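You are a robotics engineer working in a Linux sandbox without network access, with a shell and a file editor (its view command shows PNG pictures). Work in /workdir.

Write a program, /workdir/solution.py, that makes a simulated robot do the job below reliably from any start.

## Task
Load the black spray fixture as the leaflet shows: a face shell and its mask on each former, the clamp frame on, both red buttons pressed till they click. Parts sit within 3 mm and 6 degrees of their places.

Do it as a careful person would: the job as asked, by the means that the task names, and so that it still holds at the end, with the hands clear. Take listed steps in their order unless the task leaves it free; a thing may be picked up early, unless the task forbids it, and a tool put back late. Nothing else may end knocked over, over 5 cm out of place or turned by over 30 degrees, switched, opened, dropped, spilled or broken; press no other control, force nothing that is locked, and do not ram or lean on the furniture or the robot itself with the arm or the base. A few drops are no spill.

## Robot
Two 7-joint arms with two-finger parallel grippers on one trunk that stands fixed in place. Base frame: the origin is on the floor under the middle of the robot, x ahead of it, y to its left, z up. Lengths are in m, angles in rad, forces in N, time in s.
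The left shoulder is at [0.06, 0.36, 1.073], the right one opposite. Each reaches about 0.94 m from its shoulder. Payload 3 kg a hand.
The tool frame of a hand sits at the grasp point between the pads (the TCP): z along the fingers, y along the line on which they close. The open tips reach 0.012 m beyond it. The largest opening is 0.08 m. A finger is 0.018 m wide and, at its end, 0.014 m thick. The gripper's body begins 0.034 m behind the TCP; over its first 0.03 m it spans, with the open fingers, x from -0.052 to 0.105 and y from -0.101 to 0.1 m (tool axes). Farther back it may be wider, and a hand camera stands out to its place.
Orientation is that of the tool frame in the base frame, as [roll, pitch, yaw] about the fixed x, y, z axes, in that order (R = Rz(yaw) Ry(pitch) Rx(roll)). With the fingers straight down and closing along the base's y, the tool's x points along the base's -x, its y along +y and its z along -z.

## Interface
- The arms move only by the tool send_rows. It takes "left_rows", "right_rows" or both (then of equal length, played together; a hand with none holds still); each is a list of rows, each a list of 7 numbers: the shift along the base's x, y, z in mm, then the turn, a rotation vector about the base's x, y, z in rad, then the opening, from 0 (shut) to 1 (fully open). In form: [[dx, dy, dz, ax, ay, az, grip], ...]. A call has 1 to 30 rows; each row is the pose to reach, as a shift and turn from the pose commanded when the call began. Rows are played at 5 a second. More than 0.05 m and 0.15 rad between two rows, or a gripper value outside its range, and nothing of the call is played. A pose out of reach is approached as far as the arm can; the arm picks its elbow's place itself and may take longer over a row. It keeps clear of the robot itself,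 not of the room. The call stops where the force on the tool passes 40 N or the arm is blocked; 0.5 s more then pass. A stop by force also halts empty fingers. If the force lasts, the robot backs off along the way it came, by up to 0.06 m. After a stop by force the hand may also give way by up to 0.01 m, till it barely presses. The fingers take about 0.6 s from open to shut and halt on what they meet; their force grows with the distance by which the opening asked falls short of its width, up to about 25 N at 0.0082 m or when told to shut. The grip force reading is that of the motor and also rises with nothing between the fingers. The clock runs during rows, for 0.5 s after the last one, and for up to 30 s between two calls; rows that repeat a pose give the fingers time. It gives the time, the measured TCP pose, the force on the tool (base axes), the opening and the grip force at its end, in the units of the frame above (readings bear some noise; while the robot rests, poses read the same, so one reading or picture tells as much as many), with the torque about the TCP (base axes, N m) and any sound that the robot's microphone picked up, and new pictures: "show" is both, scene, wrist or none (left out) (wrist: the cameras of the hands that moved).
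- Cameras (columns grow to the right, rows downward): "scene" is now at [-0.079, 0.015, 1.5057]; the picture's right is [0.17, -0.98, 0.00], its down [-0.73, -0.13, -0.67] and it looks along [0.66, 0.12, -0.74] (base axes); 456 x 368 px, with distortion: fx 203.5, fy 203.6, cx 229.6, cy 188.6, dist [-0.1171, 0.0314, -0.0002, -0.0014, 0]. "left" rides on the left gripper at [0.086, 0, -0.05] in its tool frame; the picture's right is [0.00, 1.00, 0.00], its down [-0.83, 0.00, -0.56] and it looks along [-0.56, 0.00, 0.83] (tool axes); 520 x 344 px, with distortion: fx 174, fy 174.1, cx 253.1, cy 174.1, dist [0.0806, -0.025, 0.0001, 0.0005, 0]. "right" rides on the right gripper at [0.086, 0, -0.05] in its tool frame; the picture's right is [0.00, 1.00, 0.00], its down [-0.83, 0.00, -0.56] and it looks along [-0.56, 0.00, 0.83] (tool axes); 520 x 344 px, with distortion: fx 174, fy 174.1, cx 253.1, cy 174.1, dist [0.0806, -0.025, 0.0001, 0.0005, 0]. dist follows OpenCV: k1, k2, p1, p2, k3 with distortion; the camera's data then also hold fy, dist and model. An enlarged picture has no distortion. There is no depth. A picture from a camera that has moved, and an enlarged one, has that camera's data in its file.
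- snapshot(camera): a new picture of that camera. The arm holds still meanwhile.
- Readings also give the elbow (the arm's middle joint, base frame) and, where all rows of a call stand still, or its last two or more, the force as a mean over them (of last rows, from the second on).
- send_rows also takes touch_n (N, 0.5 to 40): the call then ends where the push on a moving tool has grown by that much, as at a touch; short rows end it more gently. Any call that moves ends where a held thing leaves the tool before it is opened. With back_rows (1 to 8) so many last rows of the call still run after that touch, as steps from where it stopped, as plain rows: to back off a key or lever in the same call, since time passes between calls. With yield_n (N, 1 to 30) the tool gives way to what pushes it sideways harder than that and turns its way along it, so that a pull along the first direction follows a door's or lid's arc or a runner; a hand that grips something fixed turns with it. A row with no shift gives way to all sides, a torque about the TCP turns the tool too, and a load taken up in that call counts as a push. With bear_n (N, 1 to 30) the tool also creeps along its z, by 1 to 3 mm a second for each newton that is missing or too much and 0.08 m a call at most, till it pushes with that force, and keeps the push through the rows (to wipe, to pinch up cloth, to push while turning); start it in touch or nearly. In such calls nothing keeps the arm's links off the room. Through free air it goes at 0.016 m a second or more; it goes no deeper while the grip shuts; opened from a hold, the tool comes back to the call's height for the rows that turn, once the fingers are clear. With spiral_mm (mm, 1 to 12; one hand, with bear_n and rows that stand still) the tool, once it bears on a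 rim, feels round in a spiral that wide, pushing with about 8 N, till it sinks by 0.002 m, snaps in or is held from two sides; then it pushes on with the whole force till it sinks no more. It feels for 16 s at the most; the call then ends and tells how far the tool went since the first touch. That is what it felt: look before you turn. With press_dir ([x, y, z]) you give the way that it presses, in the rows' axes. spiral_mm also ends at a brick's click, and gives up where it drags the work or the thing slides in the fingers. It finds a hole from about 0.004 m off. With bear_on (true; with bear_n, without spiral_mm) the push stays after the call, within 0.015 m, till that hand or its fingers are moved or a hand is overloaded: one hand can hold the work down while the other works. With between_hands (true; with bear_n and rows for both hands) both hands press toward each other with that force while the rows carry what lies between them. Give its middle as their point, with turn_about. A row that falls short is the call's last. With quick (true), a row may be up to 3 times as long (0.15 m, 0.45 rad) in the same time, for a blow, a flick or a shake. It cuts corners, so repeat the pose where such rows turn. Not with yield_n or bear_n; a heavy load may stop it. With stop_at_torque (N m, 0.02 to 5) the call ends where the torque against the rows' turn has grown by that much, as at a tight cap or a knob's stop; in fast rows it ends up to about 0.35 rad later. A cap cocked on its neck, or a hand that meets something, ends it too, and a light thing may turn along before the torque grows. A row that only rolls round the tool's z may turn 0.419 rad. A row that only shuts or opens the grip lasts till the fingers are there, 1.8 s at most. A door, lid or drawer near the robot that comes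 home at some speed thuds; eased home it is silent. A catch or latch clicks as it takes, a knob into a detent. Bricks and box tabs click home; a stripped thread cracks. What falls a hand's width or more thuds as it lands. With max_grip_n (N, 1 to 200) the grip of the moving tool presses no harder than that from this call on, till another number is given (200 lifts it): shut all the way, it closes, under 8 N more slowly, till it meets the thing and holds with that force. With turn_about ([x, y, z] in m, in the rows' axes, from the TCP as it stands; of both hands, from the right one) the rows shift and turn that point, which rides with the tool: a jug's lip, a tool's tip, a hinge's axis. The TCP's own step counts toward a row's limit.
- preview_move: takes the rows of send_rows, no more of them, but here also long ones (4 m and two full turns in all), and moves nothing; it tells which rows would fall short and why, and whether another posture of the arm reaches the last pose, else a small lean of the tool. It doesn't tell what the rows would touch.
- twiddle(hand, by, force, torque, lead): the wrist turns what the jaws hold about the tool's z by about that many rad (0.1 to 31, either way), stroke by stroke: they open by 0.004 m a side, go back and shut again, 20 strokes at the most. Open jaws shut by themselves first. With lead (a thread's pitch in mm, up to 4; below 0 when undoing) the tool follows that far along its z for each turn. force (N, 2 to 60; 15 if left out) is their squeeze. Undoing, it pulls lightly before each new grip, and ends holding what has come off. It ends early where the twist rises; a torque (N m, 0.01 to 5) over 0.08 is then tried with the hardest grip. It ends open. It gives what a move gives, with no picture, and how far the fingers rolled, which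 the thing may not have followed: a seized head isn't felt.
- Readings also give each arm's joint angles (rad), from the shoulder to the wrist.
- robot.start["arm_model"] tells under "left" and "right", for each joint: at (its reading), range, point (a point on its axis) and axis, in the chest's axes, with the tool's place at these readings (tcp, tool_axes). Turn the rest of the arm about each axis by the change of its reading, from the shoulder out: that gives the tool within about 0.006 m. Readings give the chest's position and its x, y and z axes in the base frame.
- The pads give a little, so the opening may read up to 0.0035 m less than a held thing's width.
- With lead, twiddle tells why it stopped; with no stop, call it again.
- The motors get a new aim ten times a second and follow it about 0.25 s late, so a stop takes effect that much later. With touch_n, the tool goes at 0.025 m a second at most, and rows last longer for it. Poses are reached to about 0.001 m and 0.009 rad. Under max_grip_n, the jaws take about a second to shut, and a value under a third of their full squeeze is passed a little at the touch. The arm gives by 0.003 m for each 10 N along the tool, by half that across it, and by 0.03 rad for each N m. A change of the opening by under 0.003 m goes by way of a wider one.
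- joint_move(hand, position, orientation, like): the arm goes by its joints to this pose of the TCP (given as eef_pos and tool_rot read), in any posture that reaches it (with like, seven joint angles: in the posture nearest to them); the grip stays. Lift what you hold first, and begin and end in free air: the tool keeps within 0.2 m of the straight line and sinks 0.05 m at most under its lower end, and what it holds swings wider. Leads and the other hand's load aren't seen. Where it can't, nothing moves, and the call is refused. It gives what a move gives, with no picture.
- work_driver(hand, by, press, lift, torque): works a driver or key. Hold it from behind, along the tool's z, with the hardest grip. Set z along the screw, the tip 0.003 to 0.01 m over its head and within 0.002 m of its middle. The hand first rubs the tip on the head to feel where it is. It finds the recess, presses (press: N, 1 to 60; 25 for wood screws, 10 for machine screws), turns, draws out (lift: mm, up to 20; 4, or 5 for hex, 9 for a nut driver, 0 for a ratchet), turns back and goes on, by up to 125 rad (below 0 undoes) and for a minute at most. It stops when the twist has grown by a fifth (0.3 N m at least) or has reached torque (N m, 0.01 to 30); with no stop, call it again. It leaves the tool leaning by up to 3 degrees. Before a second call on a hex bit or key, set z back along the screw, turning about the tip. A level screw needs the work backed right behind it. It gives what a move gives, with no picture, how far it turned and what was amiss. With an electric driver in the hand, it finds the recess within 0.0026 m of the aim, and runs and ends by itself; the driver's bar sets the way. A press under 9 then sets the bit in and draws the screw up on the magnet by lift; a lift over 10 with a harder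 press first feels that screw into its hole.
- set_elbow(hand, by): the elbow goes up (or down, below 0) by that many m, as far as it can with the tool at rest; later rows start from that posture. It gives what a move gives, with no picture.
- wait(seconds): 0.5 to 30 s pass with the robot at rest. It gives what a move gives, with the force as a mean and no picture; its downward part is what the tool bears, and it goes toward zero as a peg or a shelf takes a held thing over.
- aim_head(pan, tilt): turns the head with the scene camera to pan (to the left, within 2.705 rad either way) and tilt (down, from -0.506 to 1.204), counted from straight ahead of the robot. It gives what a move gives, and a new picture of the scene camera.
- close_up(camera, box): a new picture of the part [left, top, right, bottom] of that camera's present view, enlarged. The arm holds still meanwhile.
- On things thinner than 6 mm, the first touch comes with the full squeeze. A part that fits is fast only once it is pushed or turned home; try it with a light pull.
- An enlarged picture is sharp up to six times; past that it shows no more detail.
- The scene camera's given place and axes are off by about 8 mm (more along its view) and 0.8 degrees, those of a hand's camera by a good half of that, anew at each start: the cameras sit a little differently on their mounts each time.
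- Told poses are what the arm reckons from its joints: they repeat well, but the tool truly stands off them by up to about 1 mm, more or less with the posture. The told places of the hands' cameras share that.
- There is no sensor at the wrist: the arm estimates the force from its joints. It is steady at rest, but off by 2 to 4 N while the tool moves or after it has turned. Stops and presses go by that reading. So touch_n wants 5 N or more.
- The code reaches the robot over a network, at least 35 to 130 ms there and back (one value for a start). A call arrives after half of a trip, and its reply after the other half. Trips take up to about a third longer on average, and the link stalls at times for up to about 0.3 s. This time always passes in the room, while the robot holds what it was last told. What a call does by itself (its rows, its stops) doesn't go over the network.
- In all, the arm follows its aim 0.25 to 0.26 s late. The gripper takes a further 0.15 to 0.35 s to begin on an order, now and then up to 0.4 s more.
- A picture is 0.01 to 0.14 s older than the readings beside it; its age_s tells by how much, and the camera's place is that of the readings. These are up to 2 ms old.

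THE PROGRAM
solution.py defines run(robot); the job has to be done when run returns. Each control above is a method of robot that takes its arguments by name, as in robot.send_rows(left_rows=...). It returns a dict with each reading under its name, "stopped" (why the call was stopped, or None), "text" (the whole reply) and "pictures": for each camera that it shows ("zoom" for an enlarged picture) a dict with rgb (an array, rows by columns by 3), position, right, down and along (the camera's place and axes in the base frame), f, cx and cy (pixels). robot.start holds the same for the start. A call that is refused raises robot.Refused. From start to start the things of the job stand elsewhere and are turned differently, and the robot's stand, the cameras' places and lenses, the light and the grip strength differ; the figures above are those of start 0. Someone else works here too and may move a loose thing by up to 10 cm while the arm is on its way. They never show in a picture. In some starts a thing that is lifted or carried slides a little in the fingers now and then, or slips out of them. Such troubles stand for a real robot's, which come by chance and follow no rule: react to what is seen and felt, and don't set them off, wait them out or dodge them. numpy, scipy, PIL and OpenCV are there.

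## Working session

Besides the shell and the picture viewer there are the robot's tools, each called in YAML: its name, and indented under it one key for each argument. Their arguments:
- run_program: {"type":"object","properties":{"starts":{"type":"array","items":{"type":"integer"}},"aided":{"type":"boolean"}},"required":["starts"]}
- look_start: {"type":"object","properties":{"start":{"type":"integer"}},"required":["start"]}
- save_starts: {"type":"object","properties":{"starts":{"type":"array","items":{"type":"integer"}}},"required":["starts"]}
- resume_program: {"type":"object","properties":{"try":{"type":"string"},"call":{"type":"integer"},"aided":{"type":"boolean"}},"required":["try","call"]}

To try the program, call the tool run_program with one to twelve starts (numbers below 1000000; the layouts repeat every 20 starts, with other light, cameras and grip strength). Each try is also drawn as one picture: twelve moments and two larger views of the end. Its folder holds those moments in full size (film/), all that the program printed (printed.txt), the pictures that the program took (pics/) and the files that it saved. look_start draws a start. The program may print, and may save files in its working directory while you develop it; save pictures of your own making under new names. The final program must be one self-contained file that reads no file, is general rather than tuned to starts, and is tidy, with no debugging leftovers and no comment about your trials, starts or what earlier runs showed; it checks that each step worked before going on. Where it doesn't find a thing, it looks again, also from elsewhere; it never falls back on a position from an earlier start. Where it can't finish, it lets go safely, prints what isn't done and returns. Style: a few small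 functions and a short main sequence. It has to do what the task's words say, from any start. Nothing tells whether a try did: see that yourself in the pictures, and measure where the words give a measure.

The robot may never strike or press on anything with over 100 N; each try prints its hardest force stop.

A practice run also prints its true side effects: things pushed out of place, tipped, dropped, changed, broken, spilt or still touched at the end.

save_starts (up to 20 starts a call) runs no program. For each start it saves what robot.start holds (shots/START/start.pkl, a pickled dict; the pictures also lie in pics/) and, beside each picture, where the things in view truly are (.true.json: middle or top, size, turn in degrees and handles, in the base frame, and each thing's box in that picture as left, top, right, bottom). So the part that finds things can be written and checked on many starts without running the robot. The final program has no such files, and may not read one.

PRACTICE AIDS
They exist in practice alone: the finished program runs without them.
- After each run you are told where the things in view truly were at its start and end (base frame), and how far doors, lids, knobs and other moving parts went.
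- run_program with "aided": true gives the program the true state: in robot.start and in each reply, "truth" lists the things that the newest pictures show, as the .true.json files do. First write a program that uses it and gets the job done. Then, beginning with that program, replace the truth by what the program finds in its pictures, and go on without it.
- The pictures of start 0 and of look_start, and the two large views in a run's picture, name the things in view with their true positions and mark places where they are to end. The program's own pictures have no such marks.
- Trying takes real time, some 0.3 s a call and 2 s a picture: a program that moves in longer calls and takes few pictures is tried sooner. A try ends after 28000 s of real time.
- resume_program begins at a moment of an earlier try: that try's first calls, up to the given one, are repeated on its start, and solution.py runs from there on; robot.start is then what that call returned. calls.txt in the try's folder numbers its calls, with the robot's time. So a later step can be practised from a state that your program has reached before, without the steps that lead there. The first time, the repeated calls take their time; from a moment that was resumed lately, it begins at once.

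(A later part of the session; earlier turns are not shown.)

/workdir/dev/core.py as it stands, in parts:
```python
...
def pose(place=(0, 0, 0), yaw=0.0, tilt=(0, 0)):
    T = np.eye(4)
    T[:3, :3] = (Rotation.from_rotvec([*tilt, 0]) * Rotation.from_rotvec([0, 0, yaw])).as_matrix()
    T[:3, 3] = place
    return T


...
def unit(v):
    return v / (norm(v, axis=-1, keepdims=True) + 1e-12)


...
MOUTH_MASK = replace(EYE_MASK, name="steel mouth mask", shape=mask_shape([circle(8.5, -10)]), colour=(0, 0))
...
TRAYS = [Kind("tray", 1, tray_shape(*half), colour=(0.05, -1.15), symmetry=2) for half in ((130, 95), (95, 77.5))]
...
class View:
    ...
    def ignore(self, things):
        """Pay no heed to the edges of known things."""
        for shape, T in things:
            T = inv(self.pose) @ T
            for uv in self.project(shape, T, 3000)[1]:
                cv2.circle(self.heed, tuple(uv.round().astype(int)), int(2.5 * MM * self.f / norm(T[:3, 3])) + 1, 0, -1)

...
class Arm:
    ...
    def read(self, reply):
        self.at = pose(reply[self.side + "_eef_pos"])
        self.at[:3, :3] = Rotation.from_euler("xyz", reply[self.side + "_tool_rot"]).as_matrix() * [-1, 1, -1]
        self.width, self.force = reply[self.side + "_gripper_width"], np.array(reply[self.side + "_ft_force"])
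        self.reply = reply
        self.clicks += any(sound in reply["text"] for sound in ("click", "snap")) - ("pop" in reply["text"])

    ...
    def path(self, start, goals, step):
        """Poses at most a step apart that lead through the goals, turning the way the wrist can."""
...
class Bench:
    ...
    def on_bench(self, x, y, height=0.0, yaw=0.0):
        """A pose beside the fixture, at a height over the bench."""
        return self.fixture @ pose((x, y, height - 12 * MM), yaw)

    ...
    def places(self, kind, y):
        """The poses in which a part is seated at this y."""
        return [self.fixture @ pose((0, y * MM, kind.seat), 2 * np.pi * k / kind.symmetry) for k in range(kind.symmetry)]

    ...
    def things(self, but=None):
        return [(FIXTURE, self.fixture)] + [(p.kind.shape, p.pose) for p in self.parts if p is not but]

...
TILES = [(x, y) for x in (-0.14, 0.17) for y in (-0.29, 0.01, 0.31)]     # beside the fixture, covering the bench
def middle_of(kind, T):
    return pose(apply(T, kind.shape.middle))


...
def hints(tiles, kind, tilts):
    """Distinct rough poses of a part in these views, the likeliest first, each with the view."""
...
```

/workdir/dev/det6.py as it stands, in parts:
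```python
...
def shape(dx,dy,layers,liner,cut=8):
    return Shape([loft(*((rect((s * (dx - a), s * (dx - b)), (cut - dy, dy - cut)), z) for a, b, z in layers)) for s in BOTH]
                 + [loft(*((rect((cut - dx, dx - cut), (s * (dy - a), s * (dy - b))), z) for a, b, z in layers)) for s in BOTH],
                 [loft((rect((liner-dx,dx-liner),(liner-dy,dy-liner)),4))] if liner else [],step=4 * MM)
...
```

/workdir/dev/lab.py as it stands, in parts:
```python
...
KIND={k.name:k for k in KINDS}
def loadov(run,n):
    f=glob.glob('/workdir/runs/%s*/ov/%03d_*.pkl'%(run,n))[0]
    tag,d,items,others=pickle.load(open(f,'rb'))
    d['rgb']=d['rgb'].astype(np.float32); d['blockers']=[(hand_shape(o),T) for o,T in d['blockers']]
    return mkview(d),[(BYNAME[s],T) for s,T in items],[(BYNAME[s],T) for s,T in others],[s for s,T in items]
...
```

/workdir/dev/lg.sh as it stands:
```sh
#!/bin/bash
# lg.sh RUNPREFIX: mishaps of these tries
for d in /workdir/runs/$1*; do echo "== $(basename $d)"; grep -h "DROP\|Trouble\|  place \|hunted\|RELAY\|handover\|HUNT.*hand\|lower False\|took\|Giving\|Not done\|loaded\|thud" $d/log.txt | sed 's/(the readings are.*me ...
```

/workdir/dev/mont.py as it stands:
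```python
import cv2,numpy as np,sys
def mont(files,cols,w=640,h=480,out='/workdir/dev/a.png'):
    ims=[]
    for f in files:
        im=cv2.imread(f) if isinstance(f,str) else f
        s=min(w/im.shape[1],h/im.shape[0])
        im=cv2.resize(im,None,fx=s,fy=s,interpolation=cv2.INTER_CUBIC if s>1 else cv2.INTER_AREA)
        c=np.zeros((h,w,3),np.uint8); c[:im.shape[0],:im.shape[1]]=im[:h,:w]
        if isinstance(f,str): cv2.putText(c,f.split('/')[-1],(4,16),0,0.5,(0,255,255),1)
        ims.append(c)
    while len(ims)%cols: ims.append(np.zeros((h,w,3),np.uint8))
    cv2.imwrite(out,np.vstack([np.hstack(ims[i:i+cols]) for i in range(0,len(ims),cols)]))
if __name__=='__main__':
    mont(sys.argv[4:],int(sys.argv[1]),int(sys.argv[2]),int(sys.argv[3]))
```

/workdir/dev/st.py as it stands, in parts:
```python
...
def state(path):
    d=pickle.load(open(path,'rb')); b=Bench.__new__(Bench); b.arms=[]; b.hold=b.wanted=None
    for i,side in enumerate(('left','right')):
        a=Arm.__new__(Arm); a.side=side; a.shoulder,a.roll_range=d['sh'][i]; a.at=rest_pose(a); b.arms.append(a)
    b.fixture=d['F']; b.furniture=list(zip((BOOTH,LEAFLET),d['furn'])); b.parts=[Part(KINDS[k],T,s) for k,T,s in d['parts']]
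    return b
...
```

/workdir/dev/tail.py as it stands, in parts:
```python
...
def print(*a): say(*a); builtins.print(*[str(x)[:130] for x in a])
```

View /workdir/runs/032_start308/film.png

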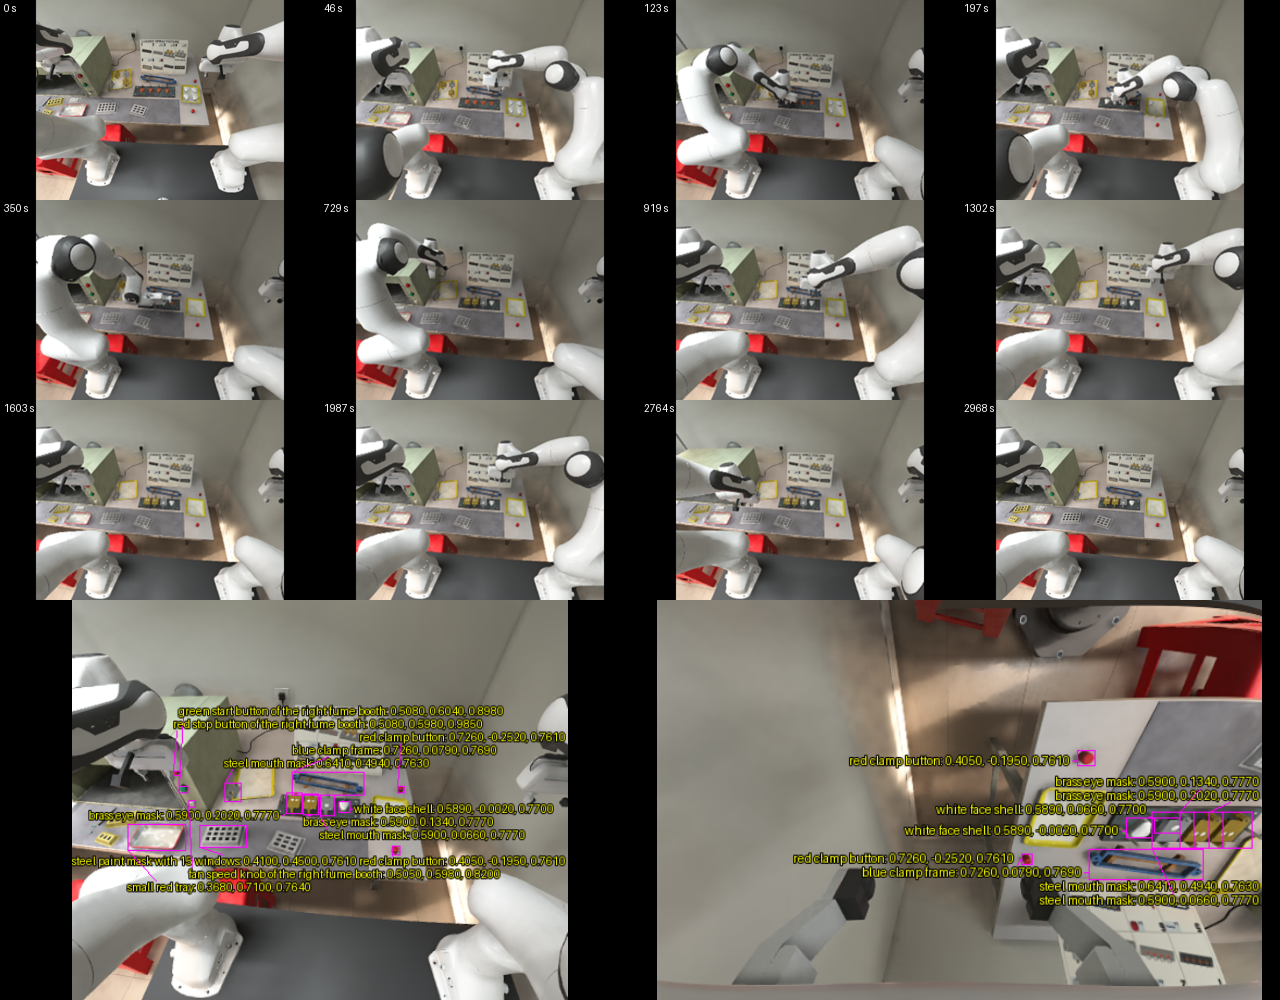

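```bash
cd /workdir/dev; cat ov.py; cat lab.py | head -60; python3 ov.py 032_start308 10 106 107 108 raw; cp a.png b.png; python3 ov.py 032_start308 10 106 107 108
```

```text
from lab import *
a=sys.argv[1:]; raw='raw' in a; a=[x for x in a if x!='raw']
ns=list(map(int,a[1:])); c=min(len(ns),2 if len(ns)<=4 else 3)
showov(a[0],ns,c,780 if c<=2 else 520,540 if c<=2 else 374,raw)
import re,pickle,glob,sys,time,json
from core import *
from mont import mont
np.set_printoptions(precision=3,suppress=True,linewidth=170)
NAMES={'white face shell':SHELL,'brass eye mask':EYE_MASK,'steel mouth mask':MOUTH_MASK,'blue clamp frame':FRAME,'red clamp button':BUTTON}
HALF={SHELL:.0085,EYE_MASK:.011,MOUTH_MASK:.011,FRAME:.007,BUTTON:.011}
def truths():
    out={};cur=None
    for l in open('/workdir/dev/truths.txt'):
        if l.startswith('START'): cur=out.setdefault(int(l.split()[1]),[]);continue
        m=re.match(r'\s+(.*?) \[(.*?)\] \[(.*?)\] (\S+) ',l)
        if m and m[1] in NAMES:
            k=NAMES[m[1]];p=np.array(eval(m[2]));p[2]-=HALF[k]
            cur.append((k,pose(p,np.radians(float(m[4])+90))))
    return out
TR=truths()
def mkview(d):
    v=View.__new__(View);v.__dict__.update(d);v.heed=np.float32(d.get("heed",1));return v
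def surveys():
    for f in sorted(glob.glob('/workdir/runs/*/survey.pkl')):
        n=int(f.split('start')[1].split('/')[0]);d=pickle.load(open(f,'rb'))
        yield n,d['F'],d['furn'],[(T,mkview(v)) for T,v in d['views']]
def draw(v,items,scale=2,others=()):
    im=cv2.resize(v.rgb[...,::-1].astype(np.uint8),None,fx=scale,fy=scale,interpolation=cv2.INTER_CUBIC)
    for n,(s,T) in enumerate(items):
        _,uv,_=v.project(s,inv(v.pose)@T,400,others)
        for u in uv: cv2.circle(im,tuple(np.round(((u+.5)*scale-.5)*16).astype(int)),16,[(0,255,0),(255,0,255),(0,255,255)][n%3],-1,cv2.LINE_AA,4)
    return im
BYNAME={k.name:k.shape for k in KINDS}; BYNAME.update(tray0=TRAYS[0].shape,tray1=TRAYS[1].shape); BYNAME.update(fixture=FIXTURE,booth=BOOTH,leaflet=LEAFLET)
KIND={k.name:k for k in KINDS}
def loadov(run,n):
    f=glob.glob('/workdir/runs/%s*/ov/%03d_*.pkl'%(run,n))[0]
    tag,d,items,others=pickle.load(open(f,'rb'))
    d['rgb']=d['rgb'].astype(np.float32); d['blockers']=[(hand_shape(o),T) for o,T in d['blockers']]
    return mkview(d),[(BYNAME[s],T) for s,T in items],[(BYNAME[s],T) for s,T in others],[s for s,T in items]
def showov(run,ns,cols=3,w=520,h=374,raw=False):
    ims=[]
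    for n in ns:
        v,items,others,_=loadov(run,n); im=draw(v,[] if raw else items,2,others); cv2.putText(im,str(n),(8,30),0,1,(0,255,255),2); ims.append(im)
    mont(ims,cols,w,h)
```

View /workdir/dev/b.png

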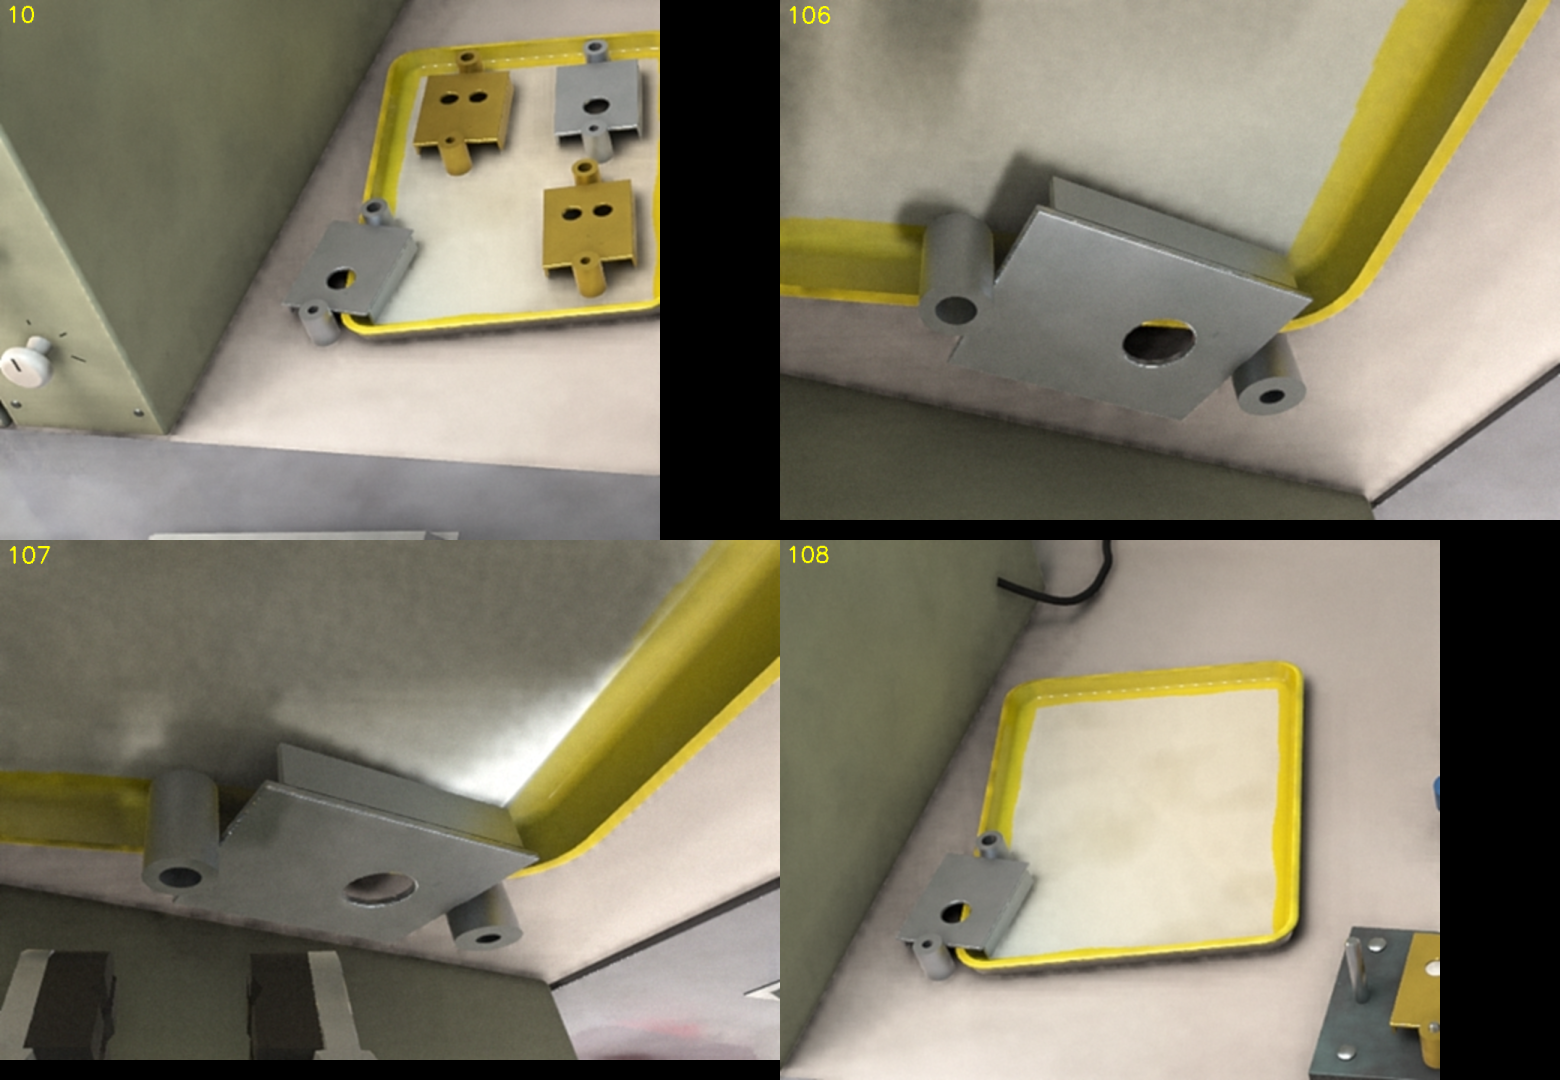

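View /workdir/dev/a.png

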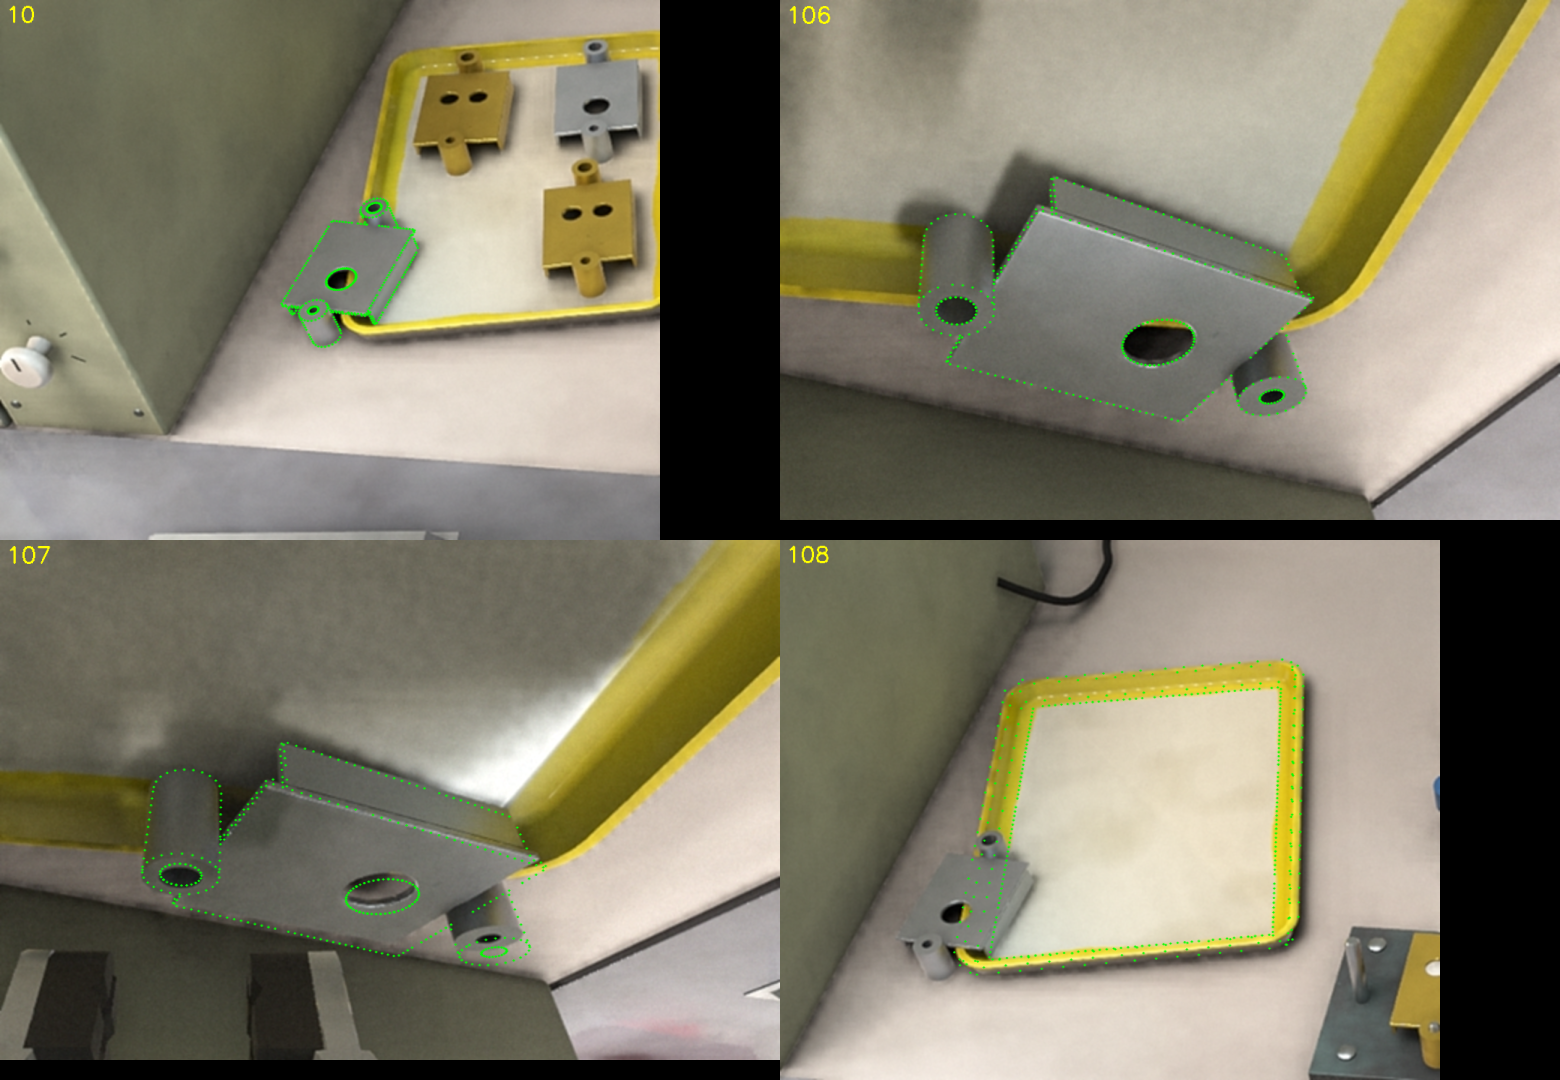

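```bash
cd /workdir/dev; ls -d ../runs/*start8 ../runs/*start108 ../runs/*start28 ../runs/*start48 2>/dev/null; for d in ../runs/*start8 ../runs/*start108; do echo == $d; grep -h "steel\|RELAY" $d/log.txt $d/printed.txt 2>/dev/null| cut -c1-170 | tail -16; done; grep "place " ../runs/032_start308/log.txt | tail -n +14 | awk '{print $6,$7}' | tr '\n' ';' | cut -c1-2000
```

```text
../runs/007_start108
../runs/015_start8
../runs/016_start8
== ../runs/015_start8
 475 Trouble: no hand can take the steel mouth mask
 482 [75] spot steel mouth mask (0.6397 0.4919 0.7544 y-5 t3.3) d[0.2 -0.5 -0.3|-0.3 -0.1 -0.0] m0.67
 488 LOAD 11 steel mouth mask -102 clock 374.6
 490 Trouble: no hand can take the steel mouth mask
 498 [81] spot steel mouth mask (0.6400 0.4921 0.7542 y-5 t3.5) d[0.2 0.2 -0.2|-0.2 -0.1 -0.1] m0.68
 503 LOAD 12 steel mouth mask -102 clock 374.6
 505 Trouble: no hand can take the steel mouth mask
 511 [87] spot steel mouth mask (0.6402 0.4922 0.7540 y-6 t3.6) d[0.2 0.1 -0.2|-0.1 -0.0 -0.0] m0.68
 516 LOAD 13 steel mouth mask -102 clock 374.6
 518 Trouble: no hand can take the steel mouth mask
 518 Not done: ['steel mouth mask', 'clamp frame', 'red button', 'red button']
Trouble: no hand can take the steel mouth mask
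Trouble: no hand can take the steel mouth mask
Trouble: no hand can take the steel mouth mask
Trouble: no hand can take the steel mouth mask
Not done: ['steel mouth mask', 'clamp frame', 'red button', 'red button']
== ../runs/016_start8
 193 [9] spot steel mouth mask (0.8031 0.3892 0.7548 y14 t0.1) d[-0.8 -1.3 -0.0|-0.0 -0.1 -1.7] m0.80
 196 [10] spot steel mouth mask (0.6388 0.4915 0.7550 y-5 t3.5) d[0.4 -1.3 0.3|-2.1 -2.8 -0.1] m0.66
 502 LOAD 7 steel mouth mask -34 clock 284.5
 512 [38] spot steel mouth mask (0.8028 0.3905 0.7549 y14 t0.1) d[-1.7 1.1 0.1|-0.1 -0.0 0.2] m0.85
 517 [39] spot steel mouth mask (0.8024 0.3909 0.7549 y14 t0.2) d[-0.2 0.5 0.1|-0.2 0.0 -0.0] m0.84
 518 grip steel mouth mask left grasp [0.0 19.5 19.0|-0.0 -0.0 -90.0] at (0.8024 0.3909 0.7549 y14 t0.2)
 551 [41] spot steel mouth mask (0.5900 0.0673 0.7671 y0 t0.1) d[0.5 1.5 0.0|-0.1 0.0 0.0] m0.70
 551 LOAD 8 steel mouth mask -102 clock 318.5
 561 [42] spot steel mouth mask (0.6411 0.4927 0.7546 y-4 t0.2) d[0.6 0.8 -0.1|-0.1 -0.2 1.8] m0.67
 564 [43] spot steel mouth mask (0.6417 0.4932 0.7531 y-5 t3.1) d[0.6 0.5 -1.7|-1.8 -2.5 -1.5] m0.83
 565 grip steel mouth mask left grasp [41.0 0.0 28.0|0.0 0.0 90.0] at (0.6417 0.4932 0.7531 y-5 t3.1)
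 600 [45] spot steel mouth mask (0.5909 -0.0021 0.7671 y-0 t0.0) d[1.5 0.2 -0.0|-0.0 -0.0 -0.2] m0.81
== ../runs/007_start108
(0.4022 0.4062;(0.8649 -0.1576;(0.3877 0.1595;(0.8735 -0.1866;(0.8759 -0.1377;(0.3115 0.5686;(0.2869 0.4938;(0.3257 0.5192;(0.2963 0.4214;(0.2818 0.5557;(0.3014 0.5633;(0.5798 -0.1276;(0.8275 0.4100;(0.8189 0.4152;(0.8296 0.4796;(0.8585 -0.1601;(0.8689 -0.1867;(0.3921 0.4059;(0.3912 0.1586;(0.8576 -0.1705;(0.2879 0.5351;(0.2914 0.4988;(0.3257 0.5011;(0.3010 0.4262;(0.3219 0.5129;(0.3139 0.5722;(0.5745 -0.1265;(0.8275 0.4100;(0.5959 -0.1289;(0.5927 0.0502;(0.8472 -0.1580;(0.8465 -0.1616;(0.4022 0.4062;(0.3858 0.1560;(0.4150 0.1770;(0.3227 0.5041;(0.3193 0.5573;(0.2869 0.4909;(0.2991 0.5609;(0.2814 0.4689;(0.8367 0.4229;(0.5441 -0.1209;(0.5698 0.0845;(0.6172 0.0516;(0.8275 0.4130;(0.4011 0.4029;(0.8467 -0.1590;(0.8588 -0.1843;(0.9223 -0.1165;(0.3860 0.1561;(0.2681 0.2357;(0.2830 0.2295;(0.3151 0.5643;(0.5798 -0.1276;(0.8305 0.4113;(0.6172 0.0516;(0.8290 0.4651;(0.8277 -0.1613;(0.8566 -0.1560;(0.8668 -0.1866;(0.3860 0.1560;(0.4011 0.4029;(0.2934 0.4652;(0.3038 0.5356;(0.3257 0.5223;(0.2976 0.5557;(0.2792 0.4125;(0.8307 0.4203;(0.5745 -0.1265;(0.6172 0.0516;(0.8275 0.4130;(0.5331 -0.1406;(0.8474 -0.1573;(0.4011 0.4029;(0.8607 -0.1842;(0.3886 0.1614;(0.8449 -0.1723;(0.3001 0.5143;(0.3131 0.5101;(0.3327 0.5071;(0.2607 0.3747;(0.2696 0.4199;(0.5798 -0.1276;(0.3142 0.5718;(0.8305 0.4113;(0.6172 0.0516;(0.7604 0.4211;(0.8495 -0.1589;(0.4011 0.4029;(0.8693 -0.1866;(0.3859 0.1560;(0.8506 -0.1925;
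```

```bash
cd /workdir/dev; ./lg.sh 032 30 | grep -v "^$" | head -90; cat st.py; cat res.sh; cat hb.py | head -40
```

```text
== 032_start203
 188   choose took 8 s
 199   choose took 3 s
 338 Trouble: the right arm was stopped ( 18 (right hand): the held thing left the tool)
 462 [42, 43]   place  (0.5775 -0.0044 0.7689 y59 t20.3) 0.95 0.94 middle [574.09  -4.8  776.71] 21 s
 554 Trouble: the left arm was stopped ( 20 (left hand): the held thing left the tool)
 670 [66, 67]   place  (0.5899 -0.0023 0.7635 y0 t1.2) 0.97 0.84 middle [588.72  -2.36 772.  ] 17 s
1067 RELAY
1239 The fixture is loaded.
== 032_start216
 185   choose took 3 s
 260 Trouble: the right arm was stopped ( 22 (right hand): the held thing left the tool)
 382 [38, 39]   place  (0.4959 0.0050 0.7691 y0 t13.7) 0.97 0.95 middle [495.79   6.83 777.48] 19 s
1034 The fixture is loaded.
== 032_start305
 197   choose took 3 s
 663 Trouble: the left arm was stopped ( 15 (left hand): the held thing left the tool)
 806 [62, 63]   place  (0.6496 0.3603 0.7543 y-11 t0.3) 0.80 0.84 middle [649.64 360.35 765.3 ] 26 s
 966 RELAY
1121 The fixture is loaded.
== 032_start306
 188   choose took 9 s
 755 RELAY
 935 The fixture is loaded.
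== 032_start307
 188   choose took 6 s
 255 Trouble: a face shell is not where it was
 356 [38, 39]   place  (0.5375 -0.1730 0.7540 y16 t1.0) 0.85 0.86 middle [ 536.61 -173.36  762.55] 28 s
 853 RELAY
1020 The fixture is loaded.
== 032_start308
 199   choose took 3 s
 404 Trouble: the right arm was stopped ( 19 (right hand): the held thing left the tool)
 524 [48, 49]   place  (0.6267 -0.0339 0.7816 y-130 t162.5) 0.92 0.87 middle [626.45 -31.49 773.36] 19 s
 524 RELAY
 594 [52, 53]   handover fit [2.2 0.1 -0.5|2.1 0.8 1.6] 0.68 [0.71, 0.64]
 852 Trouble: a steel mouth mask is not where it was
 971 [83, 84]   place  (0.7862 0.4706 0.7544 y-52 t0.6) 0.80 0.82 middle [786.28 470.68 765.41] 21 s
1013 Trouble: the left arm was stopped ( 15 (left hand): the held thing left the tool)
1118 [99, 100]   place  (0.7476 0.3939 0.7543 y-41 t1.0) 0.78 0.80 middle [747.73 394.09 765.33] 21 s
1194 RELAY
1211 Trouble: a steel mouth mask is not where it was
1257 [119, 120]   place NONE (0.2934 0.4652 0.8199 y-42 t149.0) -0.04 0.11 middle [295.12 459.79 810.46] 5 s
1273 [121, 122]   place NONE (0.2763 0.5304 0.8299 y143 t149.0) 0.14 0.00 middle [278.52 525.23 820.52] 4 s
1288 [123, 124]   place NONE (0.3142 0.5345 0.7861 y-37 t149.0) -0.05 0.18 middle [316.43 529.27 776.7 ] 4 s
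1304 [125, 126]   place NONE (0.3076 0.5484 0.7772 y-169 t149.0) -0.01 0.19 middle [303.33 544.66 767.82] 4 s
1327 [127, 128]   place NONE (0.2788 0.4550 0.8234 y90 t149.0) 0.19 0.29 middle [273.11 455.   814.  ] 11 s
1419 [135, 136]   place NONE (0.8337 0.4216 0.7813 y-138 t149.0) 0.16 0.14 middle [828.16 420.4  771.9 ] 4 s
1437 [137, 138]   place NONE (0.5441 -0.1209 0.7917 y175 t90.0) 0.12 0.18 middle [ 543.13 -131.87  791.69] 3 s
1452 [139, 140]   place NONE (0.2861 0.5347 0.8183 y-175 t149.0) 0.13 0.00 middle [281.45 531.45 808.86] 4 s
1467 [141, 142]   place NONE (0.8246 0.4644 0.7719 y-153 t149.0) 0.11 0.11 middle [818.89 464.79 762.51] 5 s
1486 [143, 144]   place NONE (0.5306 -0.1400 0.7587 y-11 t90.0) 0.16 0.14 middle [ 532.59 -129.19  758.74] 1 s
1525 HUNT steel mouth mask hand
1619 [151, 152]   place NONE (0.4022 0.4062 0.7687 y93 t180.0) 0.08 0.12 middle [402.24 406.21 757.66] 18 s
1657 [153, 154]   place NONE (0.8649 -0.1576 0.7797 y175 t90.0) 0.04 0.16 middle [ 863.86 -168.54  779.69] 16 s
1686 [155, 156]   place NONE (0.3877 0.1595 0.7997 y48 t90.0) 0.05 0.12 middle [385.39 148.76 799.7 ] 5 s
1706 [157, 158]   place NONE (0.8735 -0.1866 0.7993 y5 t90.0) 0.13 0.27 middle [ 872.5  -175.68  799.29] 2 s
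1725 [159, 160]   place NONE (0.8759 -0.1377 0.8047 y104 t180.0) 0.17 0.04 middle [ 875.94 -137.68  793.73] 10 s
1725 Trouble: no steel mouth mask was found
1795 [172, 173]   place NONE (0.3115 0.5686 0.7801 y-37 t149.0) -0.02 0.00 middle [313.74 563.38 770.7 ] 15 s
1823 [174, 175]   place NONE (0.2869 0.4938 0.8309 y143 t149.0) 0.05 0.00 middle [289.13 488.54 821.45] 8 s
== 032_start310
 195   choose took 5 s
 761   choose took 4 s
 903 The fixture is loaded.
== 032_start311
 891 The fixture is loaded.
== 032_start312
 176   choose took 8 s
 902 The fixture is loaded.
== 032_start313
 188   choose took 9 s
 783   choose took 4 s
 927 The fixture is loaded.
from lab import *
def state(path):
    d=pickle.load(open(path,'rb')); b=Bench.__new__(Bench); b.arms=[]; b.hold=b.wanted=None
    for i,side in enumerate(('left','right')):
        a=Arm.__new__(Arm); a.side=side; a.shoulder,a.roll_range=d['sh'][i]; a.at=rest_pose(a); b.arms.append(a)
    b.fixture=d['F']; b.furniture=list(zip((BOOTH,LEAFLET),d['furn'])); b.parts=[Part(KINDS[k],T,s) for k,T,s in d['parts']]
    return b
def six(D): return '[%s|%s]'%(' '.join('%.1f'%v for v in D[:3,3]/MM),' '.join('%.0f'%v for v in np.degrees(Rotation.from_matrix(D[:3,:3]).as_rotvec())))
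def table(b,part,goal,lean=1,arms=(0,)):
    for a in (b.arms[i] for i in arms):
        for g in part.kind.grasps:
            if g.use<=lean:
                H=part.pose@g.pose; o=g.width+GAP
                print(a.side,six(g.pose),'yaw %.0f flaw %.1f'%(np.degrees(yaw_of(H)),g.flaw),'reach',a.reaches(H),'margin %.2f'%a.roll_margin(H),'things %.1f furn %.1f'%(clearance(H,o,b.things(but=part))/MM,clearance(H,o,b.furniture)/MM),'awk %.1f + %.1f'%(awkwardness(b,a,part,H,o),awkwardness(b,a,part,goal@g.pose,o)))
res () 
{ 
    ( cat t_dbg.py quiet.py t_res.py;
    echo "PATH='/workdir/runs/$1'" ) > tail2.py;
    ./build.sh tail2.py
}
cd /workdir/dev; res $1
from st import *
import os
def cases():
    out=[]
    for run in sorted(glob.glob('/workdir/runs/027*')):
        L=open(run+'/log.txt').read().split('\n'); nl=0
        for i,l in enumerate(L):
            if ' LOAD ' in l: nl=int(l.split()[2])
            if 'HUNT' in l and 'tiles' in L[i+1]:
                kind=KIND[l.split('HUNT ')[1][:-5]]; ns=eval(L[i+1].split('tiles')[1]); truth=None
                for m in L[i+2:i+30]:
                    if 'HUNT' in m: break
                    if '  place  (' in m: truth=np.array(m.split('middle [')[1].split(']')[0].split(),float)/1000; break
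                name=os.path.basename(run)
                truth={('027_start44',47):(0.676,0.129,0.78),('027_start44',63):(0.676,0.129,0.78),('027_start58',86):(0.541,0.052,0.778),('027_start58',102):(0.541,0.052,0.778),('027_start54',47):(0.50,0.085,0.785)}.get((name,ns[0]),truth)
                if truth is not None: out.append((name,nl,kind,ns,np.array(truth),l.split()[-1]))
    return out
def tiles_of(name,nl,ns):
    b=state('/workdir/runs/%s/state_t%d.pkl'%(name,nl))
    return b,[(b.on_bench(x,y),loadov(name,n)[0]) for (x,y),n in zip(TILES,ns)]
def off(view,P,truth):
    e=view.pose[:3,3]; r=unit(P-e); d=truth-e
    return norm(d-r*(d@r))
if __name__=='__main__':
    for c in cases(): print(c[0],c[1],c[2].name,c[3][0],c[4],c[5])
    import collections
    D=pickle.load(open('drops.pkl','rb'))
    for k in sorted({d[0] for d in D}): print(k,np.histogram([np.degrees(np.arccos(np.clip(d[2][2,2],-1,1))) for d in D if d[0]==k],[0,10,20,40,60,80,100,120,140,160,170,181])[0])
```

```bash
cd /workdir/dev; cat > e1.py <<'E'
from st import *
run='032_start308'
b=state('/workdir/runs/%s/state_t12.pkl'%run)
truth=np.array([0.641,0.494,0.763])
def rank(tiles,kind):
    t=time.time(); H=hints(tiles,kind,kind.tumbles); places=[]
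    for T,v in H:
        P=middle_of(kind,T)[:3,3]
        if all(norm((P-Q)[:2])>0.02 for Q in places): places.append(P)
    d=[norm((P-truth)[:2]) for P in places]
    print('  rank',[i for i,x in enumerate(d) if x<0.025],'of',len(places),'%.0fs'%(time.time()-t),[tuple(np.round(P[:2],2).tolist()) for P in places[:6]])
for name,ns in (('head',range(113,119)),('hand',range(145,151))):
    for mode in ('none','all','notray'):
        tiles=[(b.on_bench(x,y),loadov(run,n)[0]) for (x,y),n in zip(TILES,ns)]
        for _,v in tiles:
            v.heed=np.ones((*v.rgb.shape[:2],1),np.float32)
            v.ignore([] if mode=='none' else b.things() if mode=='all' else [(s,T) for s,T in b.things() if s not in (TRAYS[0].shape,TRAYS[1].shape)])
        print(name,mode); rank(tiles,MOUTH_MASK)
E
python3 e1.py; python3 ov.py 032_start308 145 146 147 148 149 150
```

```text
head none
  rank [31] of 42 83s [(0.6, 0.07), (0.71, 0.02), (0.74, 0.08), (0.74, 0.12), (0.73, 0.04), (0.72, 0.09)]
head all
  rank [] of 33 84s [(0.79, -0.13), (0.92, -0.03), (0.89, -0.18), (0.91, -0.19), (0.87, -0.19), (0.92, 0.21)]
head notray
  rank [9] of 41 85s [(0.6, 0.35), (0.79, -0.13), (0.61, 0.32), (0.92, -0.03), (0.6, 0.39), (0.89, -0.18)]
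hand none
  rank [14] of 61 96s [(0.6, 0.06), (0.4, 0.4), (0.88, -0.17), (0.39, 0.16), (0.55, -0.27), (0.58, -0.11)]
hand all
  rank [40] of 56 81s [(0.4, 0.4), (0.88, -0.17), (0.39, 0.16), (0.92, -0.18), (0.92, -0.13), (0.39, 0.21)]
hand notray
  rank [11] of 62 75s [(0.4, 0.4), (0.88, -0.17), (0.39, 0.16), (0.55, -0.27), (0.58, -0.11), (0.92, -0.18)]
```

View /workdir/dev/a.png

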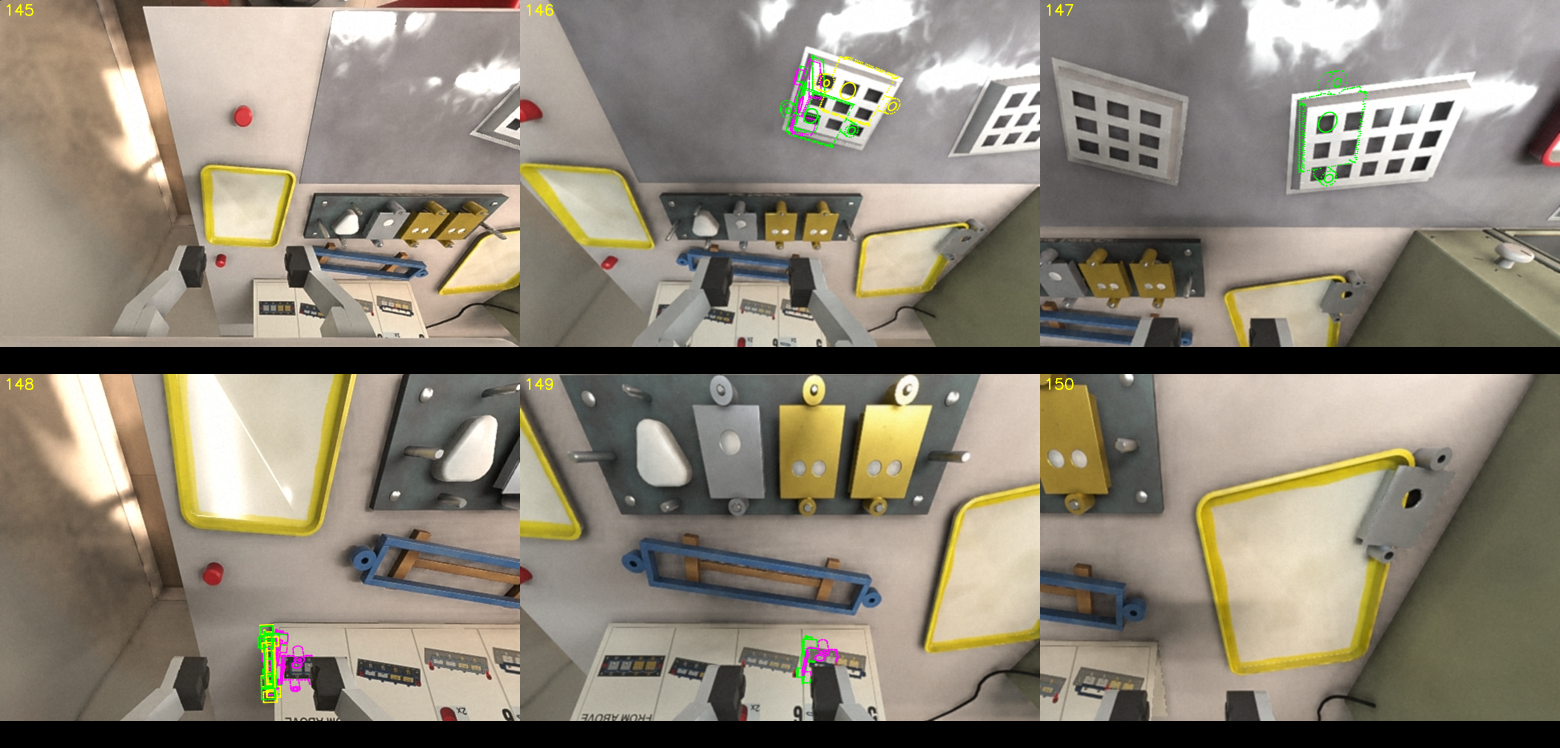

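```bash
cd /workdir/dev; cat > hb2.py <<'E'
from st import *
import os
def cases():
    out=[]
    for run in sorted(glob.glob('/workdir/runs/02[79]*')+glob.glob('/workdir/runs/03*')):
        if not os.path.exists(run+'/log.txt'): continue
        L=open(run+'/log.txt').read().split('\n'); nl=0; name=os.path.basename(run)
        for i,l in enumerate(L):
            if ' LOAD ' in l: nl=int(l.split()[2])
            if 'HUNT' in l and i+1<len(L) and 'tiles' in L[i+1]:
                kind=KIND[l.split('HUNT ')[1][:-5]]; ns=eval(L[i+1].split('tiles')[1]); truth=None
                for m in L[i+2:i+30]:
                    if 'HUNT' in m: break
                    if '  place  (' in m: truth=np.array(m.split('middle [')[1].split(']')[0].split(),float)/1000; break
                truth={('027_start44',47):(0.676,0.129,0.78),('027_start44',63):(0.676,0.129,0.78),('027_start58',86):(0.541,0.052,0.778),('027_start58',102):(0.541,0.052,0.778),('027_start54',47):(0.50,0.085,0.785),
                  ('032_start308',113):(0.641,0.494,0.763),('032_start308',145):(0.641,0.494,0.763)}.get((name,ns[0]),truth)
                if truth is not None and os.path.exists(run+'/state_t%d.pkl'%nl): out.append((name,nl,kind,ns,np.array(truth),l.split()[-1]))
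    return out
def tiles_of(name,nl,ns):
    b=state('/workdir/runs/%s/state_t%d.pkl'%(name,nl))
    return b,[(b.on_bench(x,y),loadov(name,n)[0]) for (x,y),n in zip(TILES,ns)]
def off(view,P,truth):
    e=view.pose[:3,3]; r=unit(P-e); d=truth-e
    return norm(d-r*(d@r))
def rank(kind,H,truth):
    places=[]
    for k,(T,v) in enumerate(H):
        P=middle_of(kind,T)[:3,3]
        if all(norm((P-Q)[:2])>0.02 for Q in places):
            if off(v,P,truth)<0.018: return len(places)
            places.append(P)
    return 99
if __name__=='__main__':
    for c in cases(): print(c[0],c[1],c[2].name,c[3][0],c[4],c[5])
E
python3 hb2.py; nproc
```

```text
027_start40 2 face shell 31 [ 0.503 -0.207  0.763] head
027_start40 3 face shell 52 [ 0.524 -0.136  0.763] head
027_start40 12 red button 108 [0.502 0.145 0.765] head
027_start44 7 steel mouth mask 47 [0.676 0.129 0.78 ] head
027_start44 7 steel mouth mask 63 [0.676 0.129 0.78 ] hand
027_start49 2 face shell 31 [ 0.548 -0.114  0.772] head
027_start49 3 face shell 52 [ 0.546 -0.115  0.772] head
027_start49 4 face shell 75 [0.534 0.092 0.774] head
027_start49 6 face shell 103 [ 0.457 -0.003  0.762] head
027_start49 8 face shell 128 [0.446 0.025 0.762] head
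027_start49 13 steel mouth mask 164 [0.58  0.412 0.765] head
027_start54 7 steel mouth mask 47 [0.5   0.085 0.785] head
027_start54 7 steel mouth mask 89 [0.494 0.485 0.765] head
027_start55 2 face shell 31 [ 0.593 -0.09   0.767] head
027_start55 4 face shell 57 [ 0.518 -0.145  0.763] head
027_start55 5 face shell 77 [0.574 0.041 0.775] head
027_start56 3 face shell 34 [0.472 0.03  0.774] head
027_start56 7 brass eye mask 67 [0.579 0.305 0.762] head
027_start56 10 steel mouth mask 90 [0.573 0.373 0.764] head
027_start57 1 face shell 28 [ 0.5   -0.029  0.761] head
027_start57 2 face shell 52 [ 0.463 -0.031  0.761] head
027_start57 6 face shell 88 [0.511 0.051 0.762] head
027_start58 7 steel mouth mask 49 [0.608 0.319 0.761] head
027_start58 9 steel mouth mask 68 [0.541 0.013 0.778] head
027_start58 10 steel mouth mask 86 [0.541 0.052 0.778] head
027_start58 10 steel mouth mask 102 [0.541 0.052 0.778] hand
029_start37 8 steel mouth mask 56 [0.695 0.256 0.762] head
029_start37 10 clamp frame 79 [0.7   0.092 0.764] head
029_start44 3 face shell 36 [ 0.514 -0.075  0.762] head
029_start44 8 steel mouth mask 76 [0.608 0.118 0.788] head
029_start44 11 clamp frame 102 [0.602 0.103 0.81 ] head
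029_start54 4 face shell 40 [ 0.504 -0.082  0.764] head
029_start54 17 red button 219 [0.485 0.168 0.788] head
029_start55 7 steel mouth mask 52 [0.604 0.349 0.765] head
029_start55 10 clamp frame 78 [0.694 0.105 0.779] head
029_start57 2 face shell 33 [0.58  0.105 0.776] head
029_start57 5 face shell 65 [ 0.556 -0.093  0.762] head
029_start57 7 brass eye mask 91 [0.622 0.343 0.764] head
029_start58 7 steel mouth mask 52 [0.668 0.385 0.764] head
029_start58 10 clamp frame 79 [0.622 0.135 0.768] head
030_start54 0 red button 5 [0.485 0.168 0.79 ] head
031_start202 6 brass eye mask 48 [0.508 0.35  0.762] head
031_start203 6 brass eye mask 48 [0.693 0.376 0.774] head
031_start214 2 face shell 32 [ 0.427 -0.213  0.762] head
032_start203 3 face shell 36 [ 0.574 -0.005  0.777] head
032_start203 5 face shell 60 [ 0.589 -0.002  0.772] head
032_start216 2 face shell 32 [0.496 0.007 0.777] head
032_start305 8 steel mouth mask 56 [0.65  0.36  0.765] head
032_start307 2 face shell 32 [ 0.537 -0.173  0.763] head
032_start308 4 face shell 42 [ 0.626 -0.031  0.773] head
032_start308 8 steel mouth mask 77 [0.786 0.471 0.765] head
032_start308 9 steel mouth mask 93 [0.748 0.394 0.765] head
032_start308 11 steel mouth mask 113 [0.641 0.494 0.763] head
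032_start308 11 steel mouth mask 145 [0.641 0.494 0.763] hand
2
```

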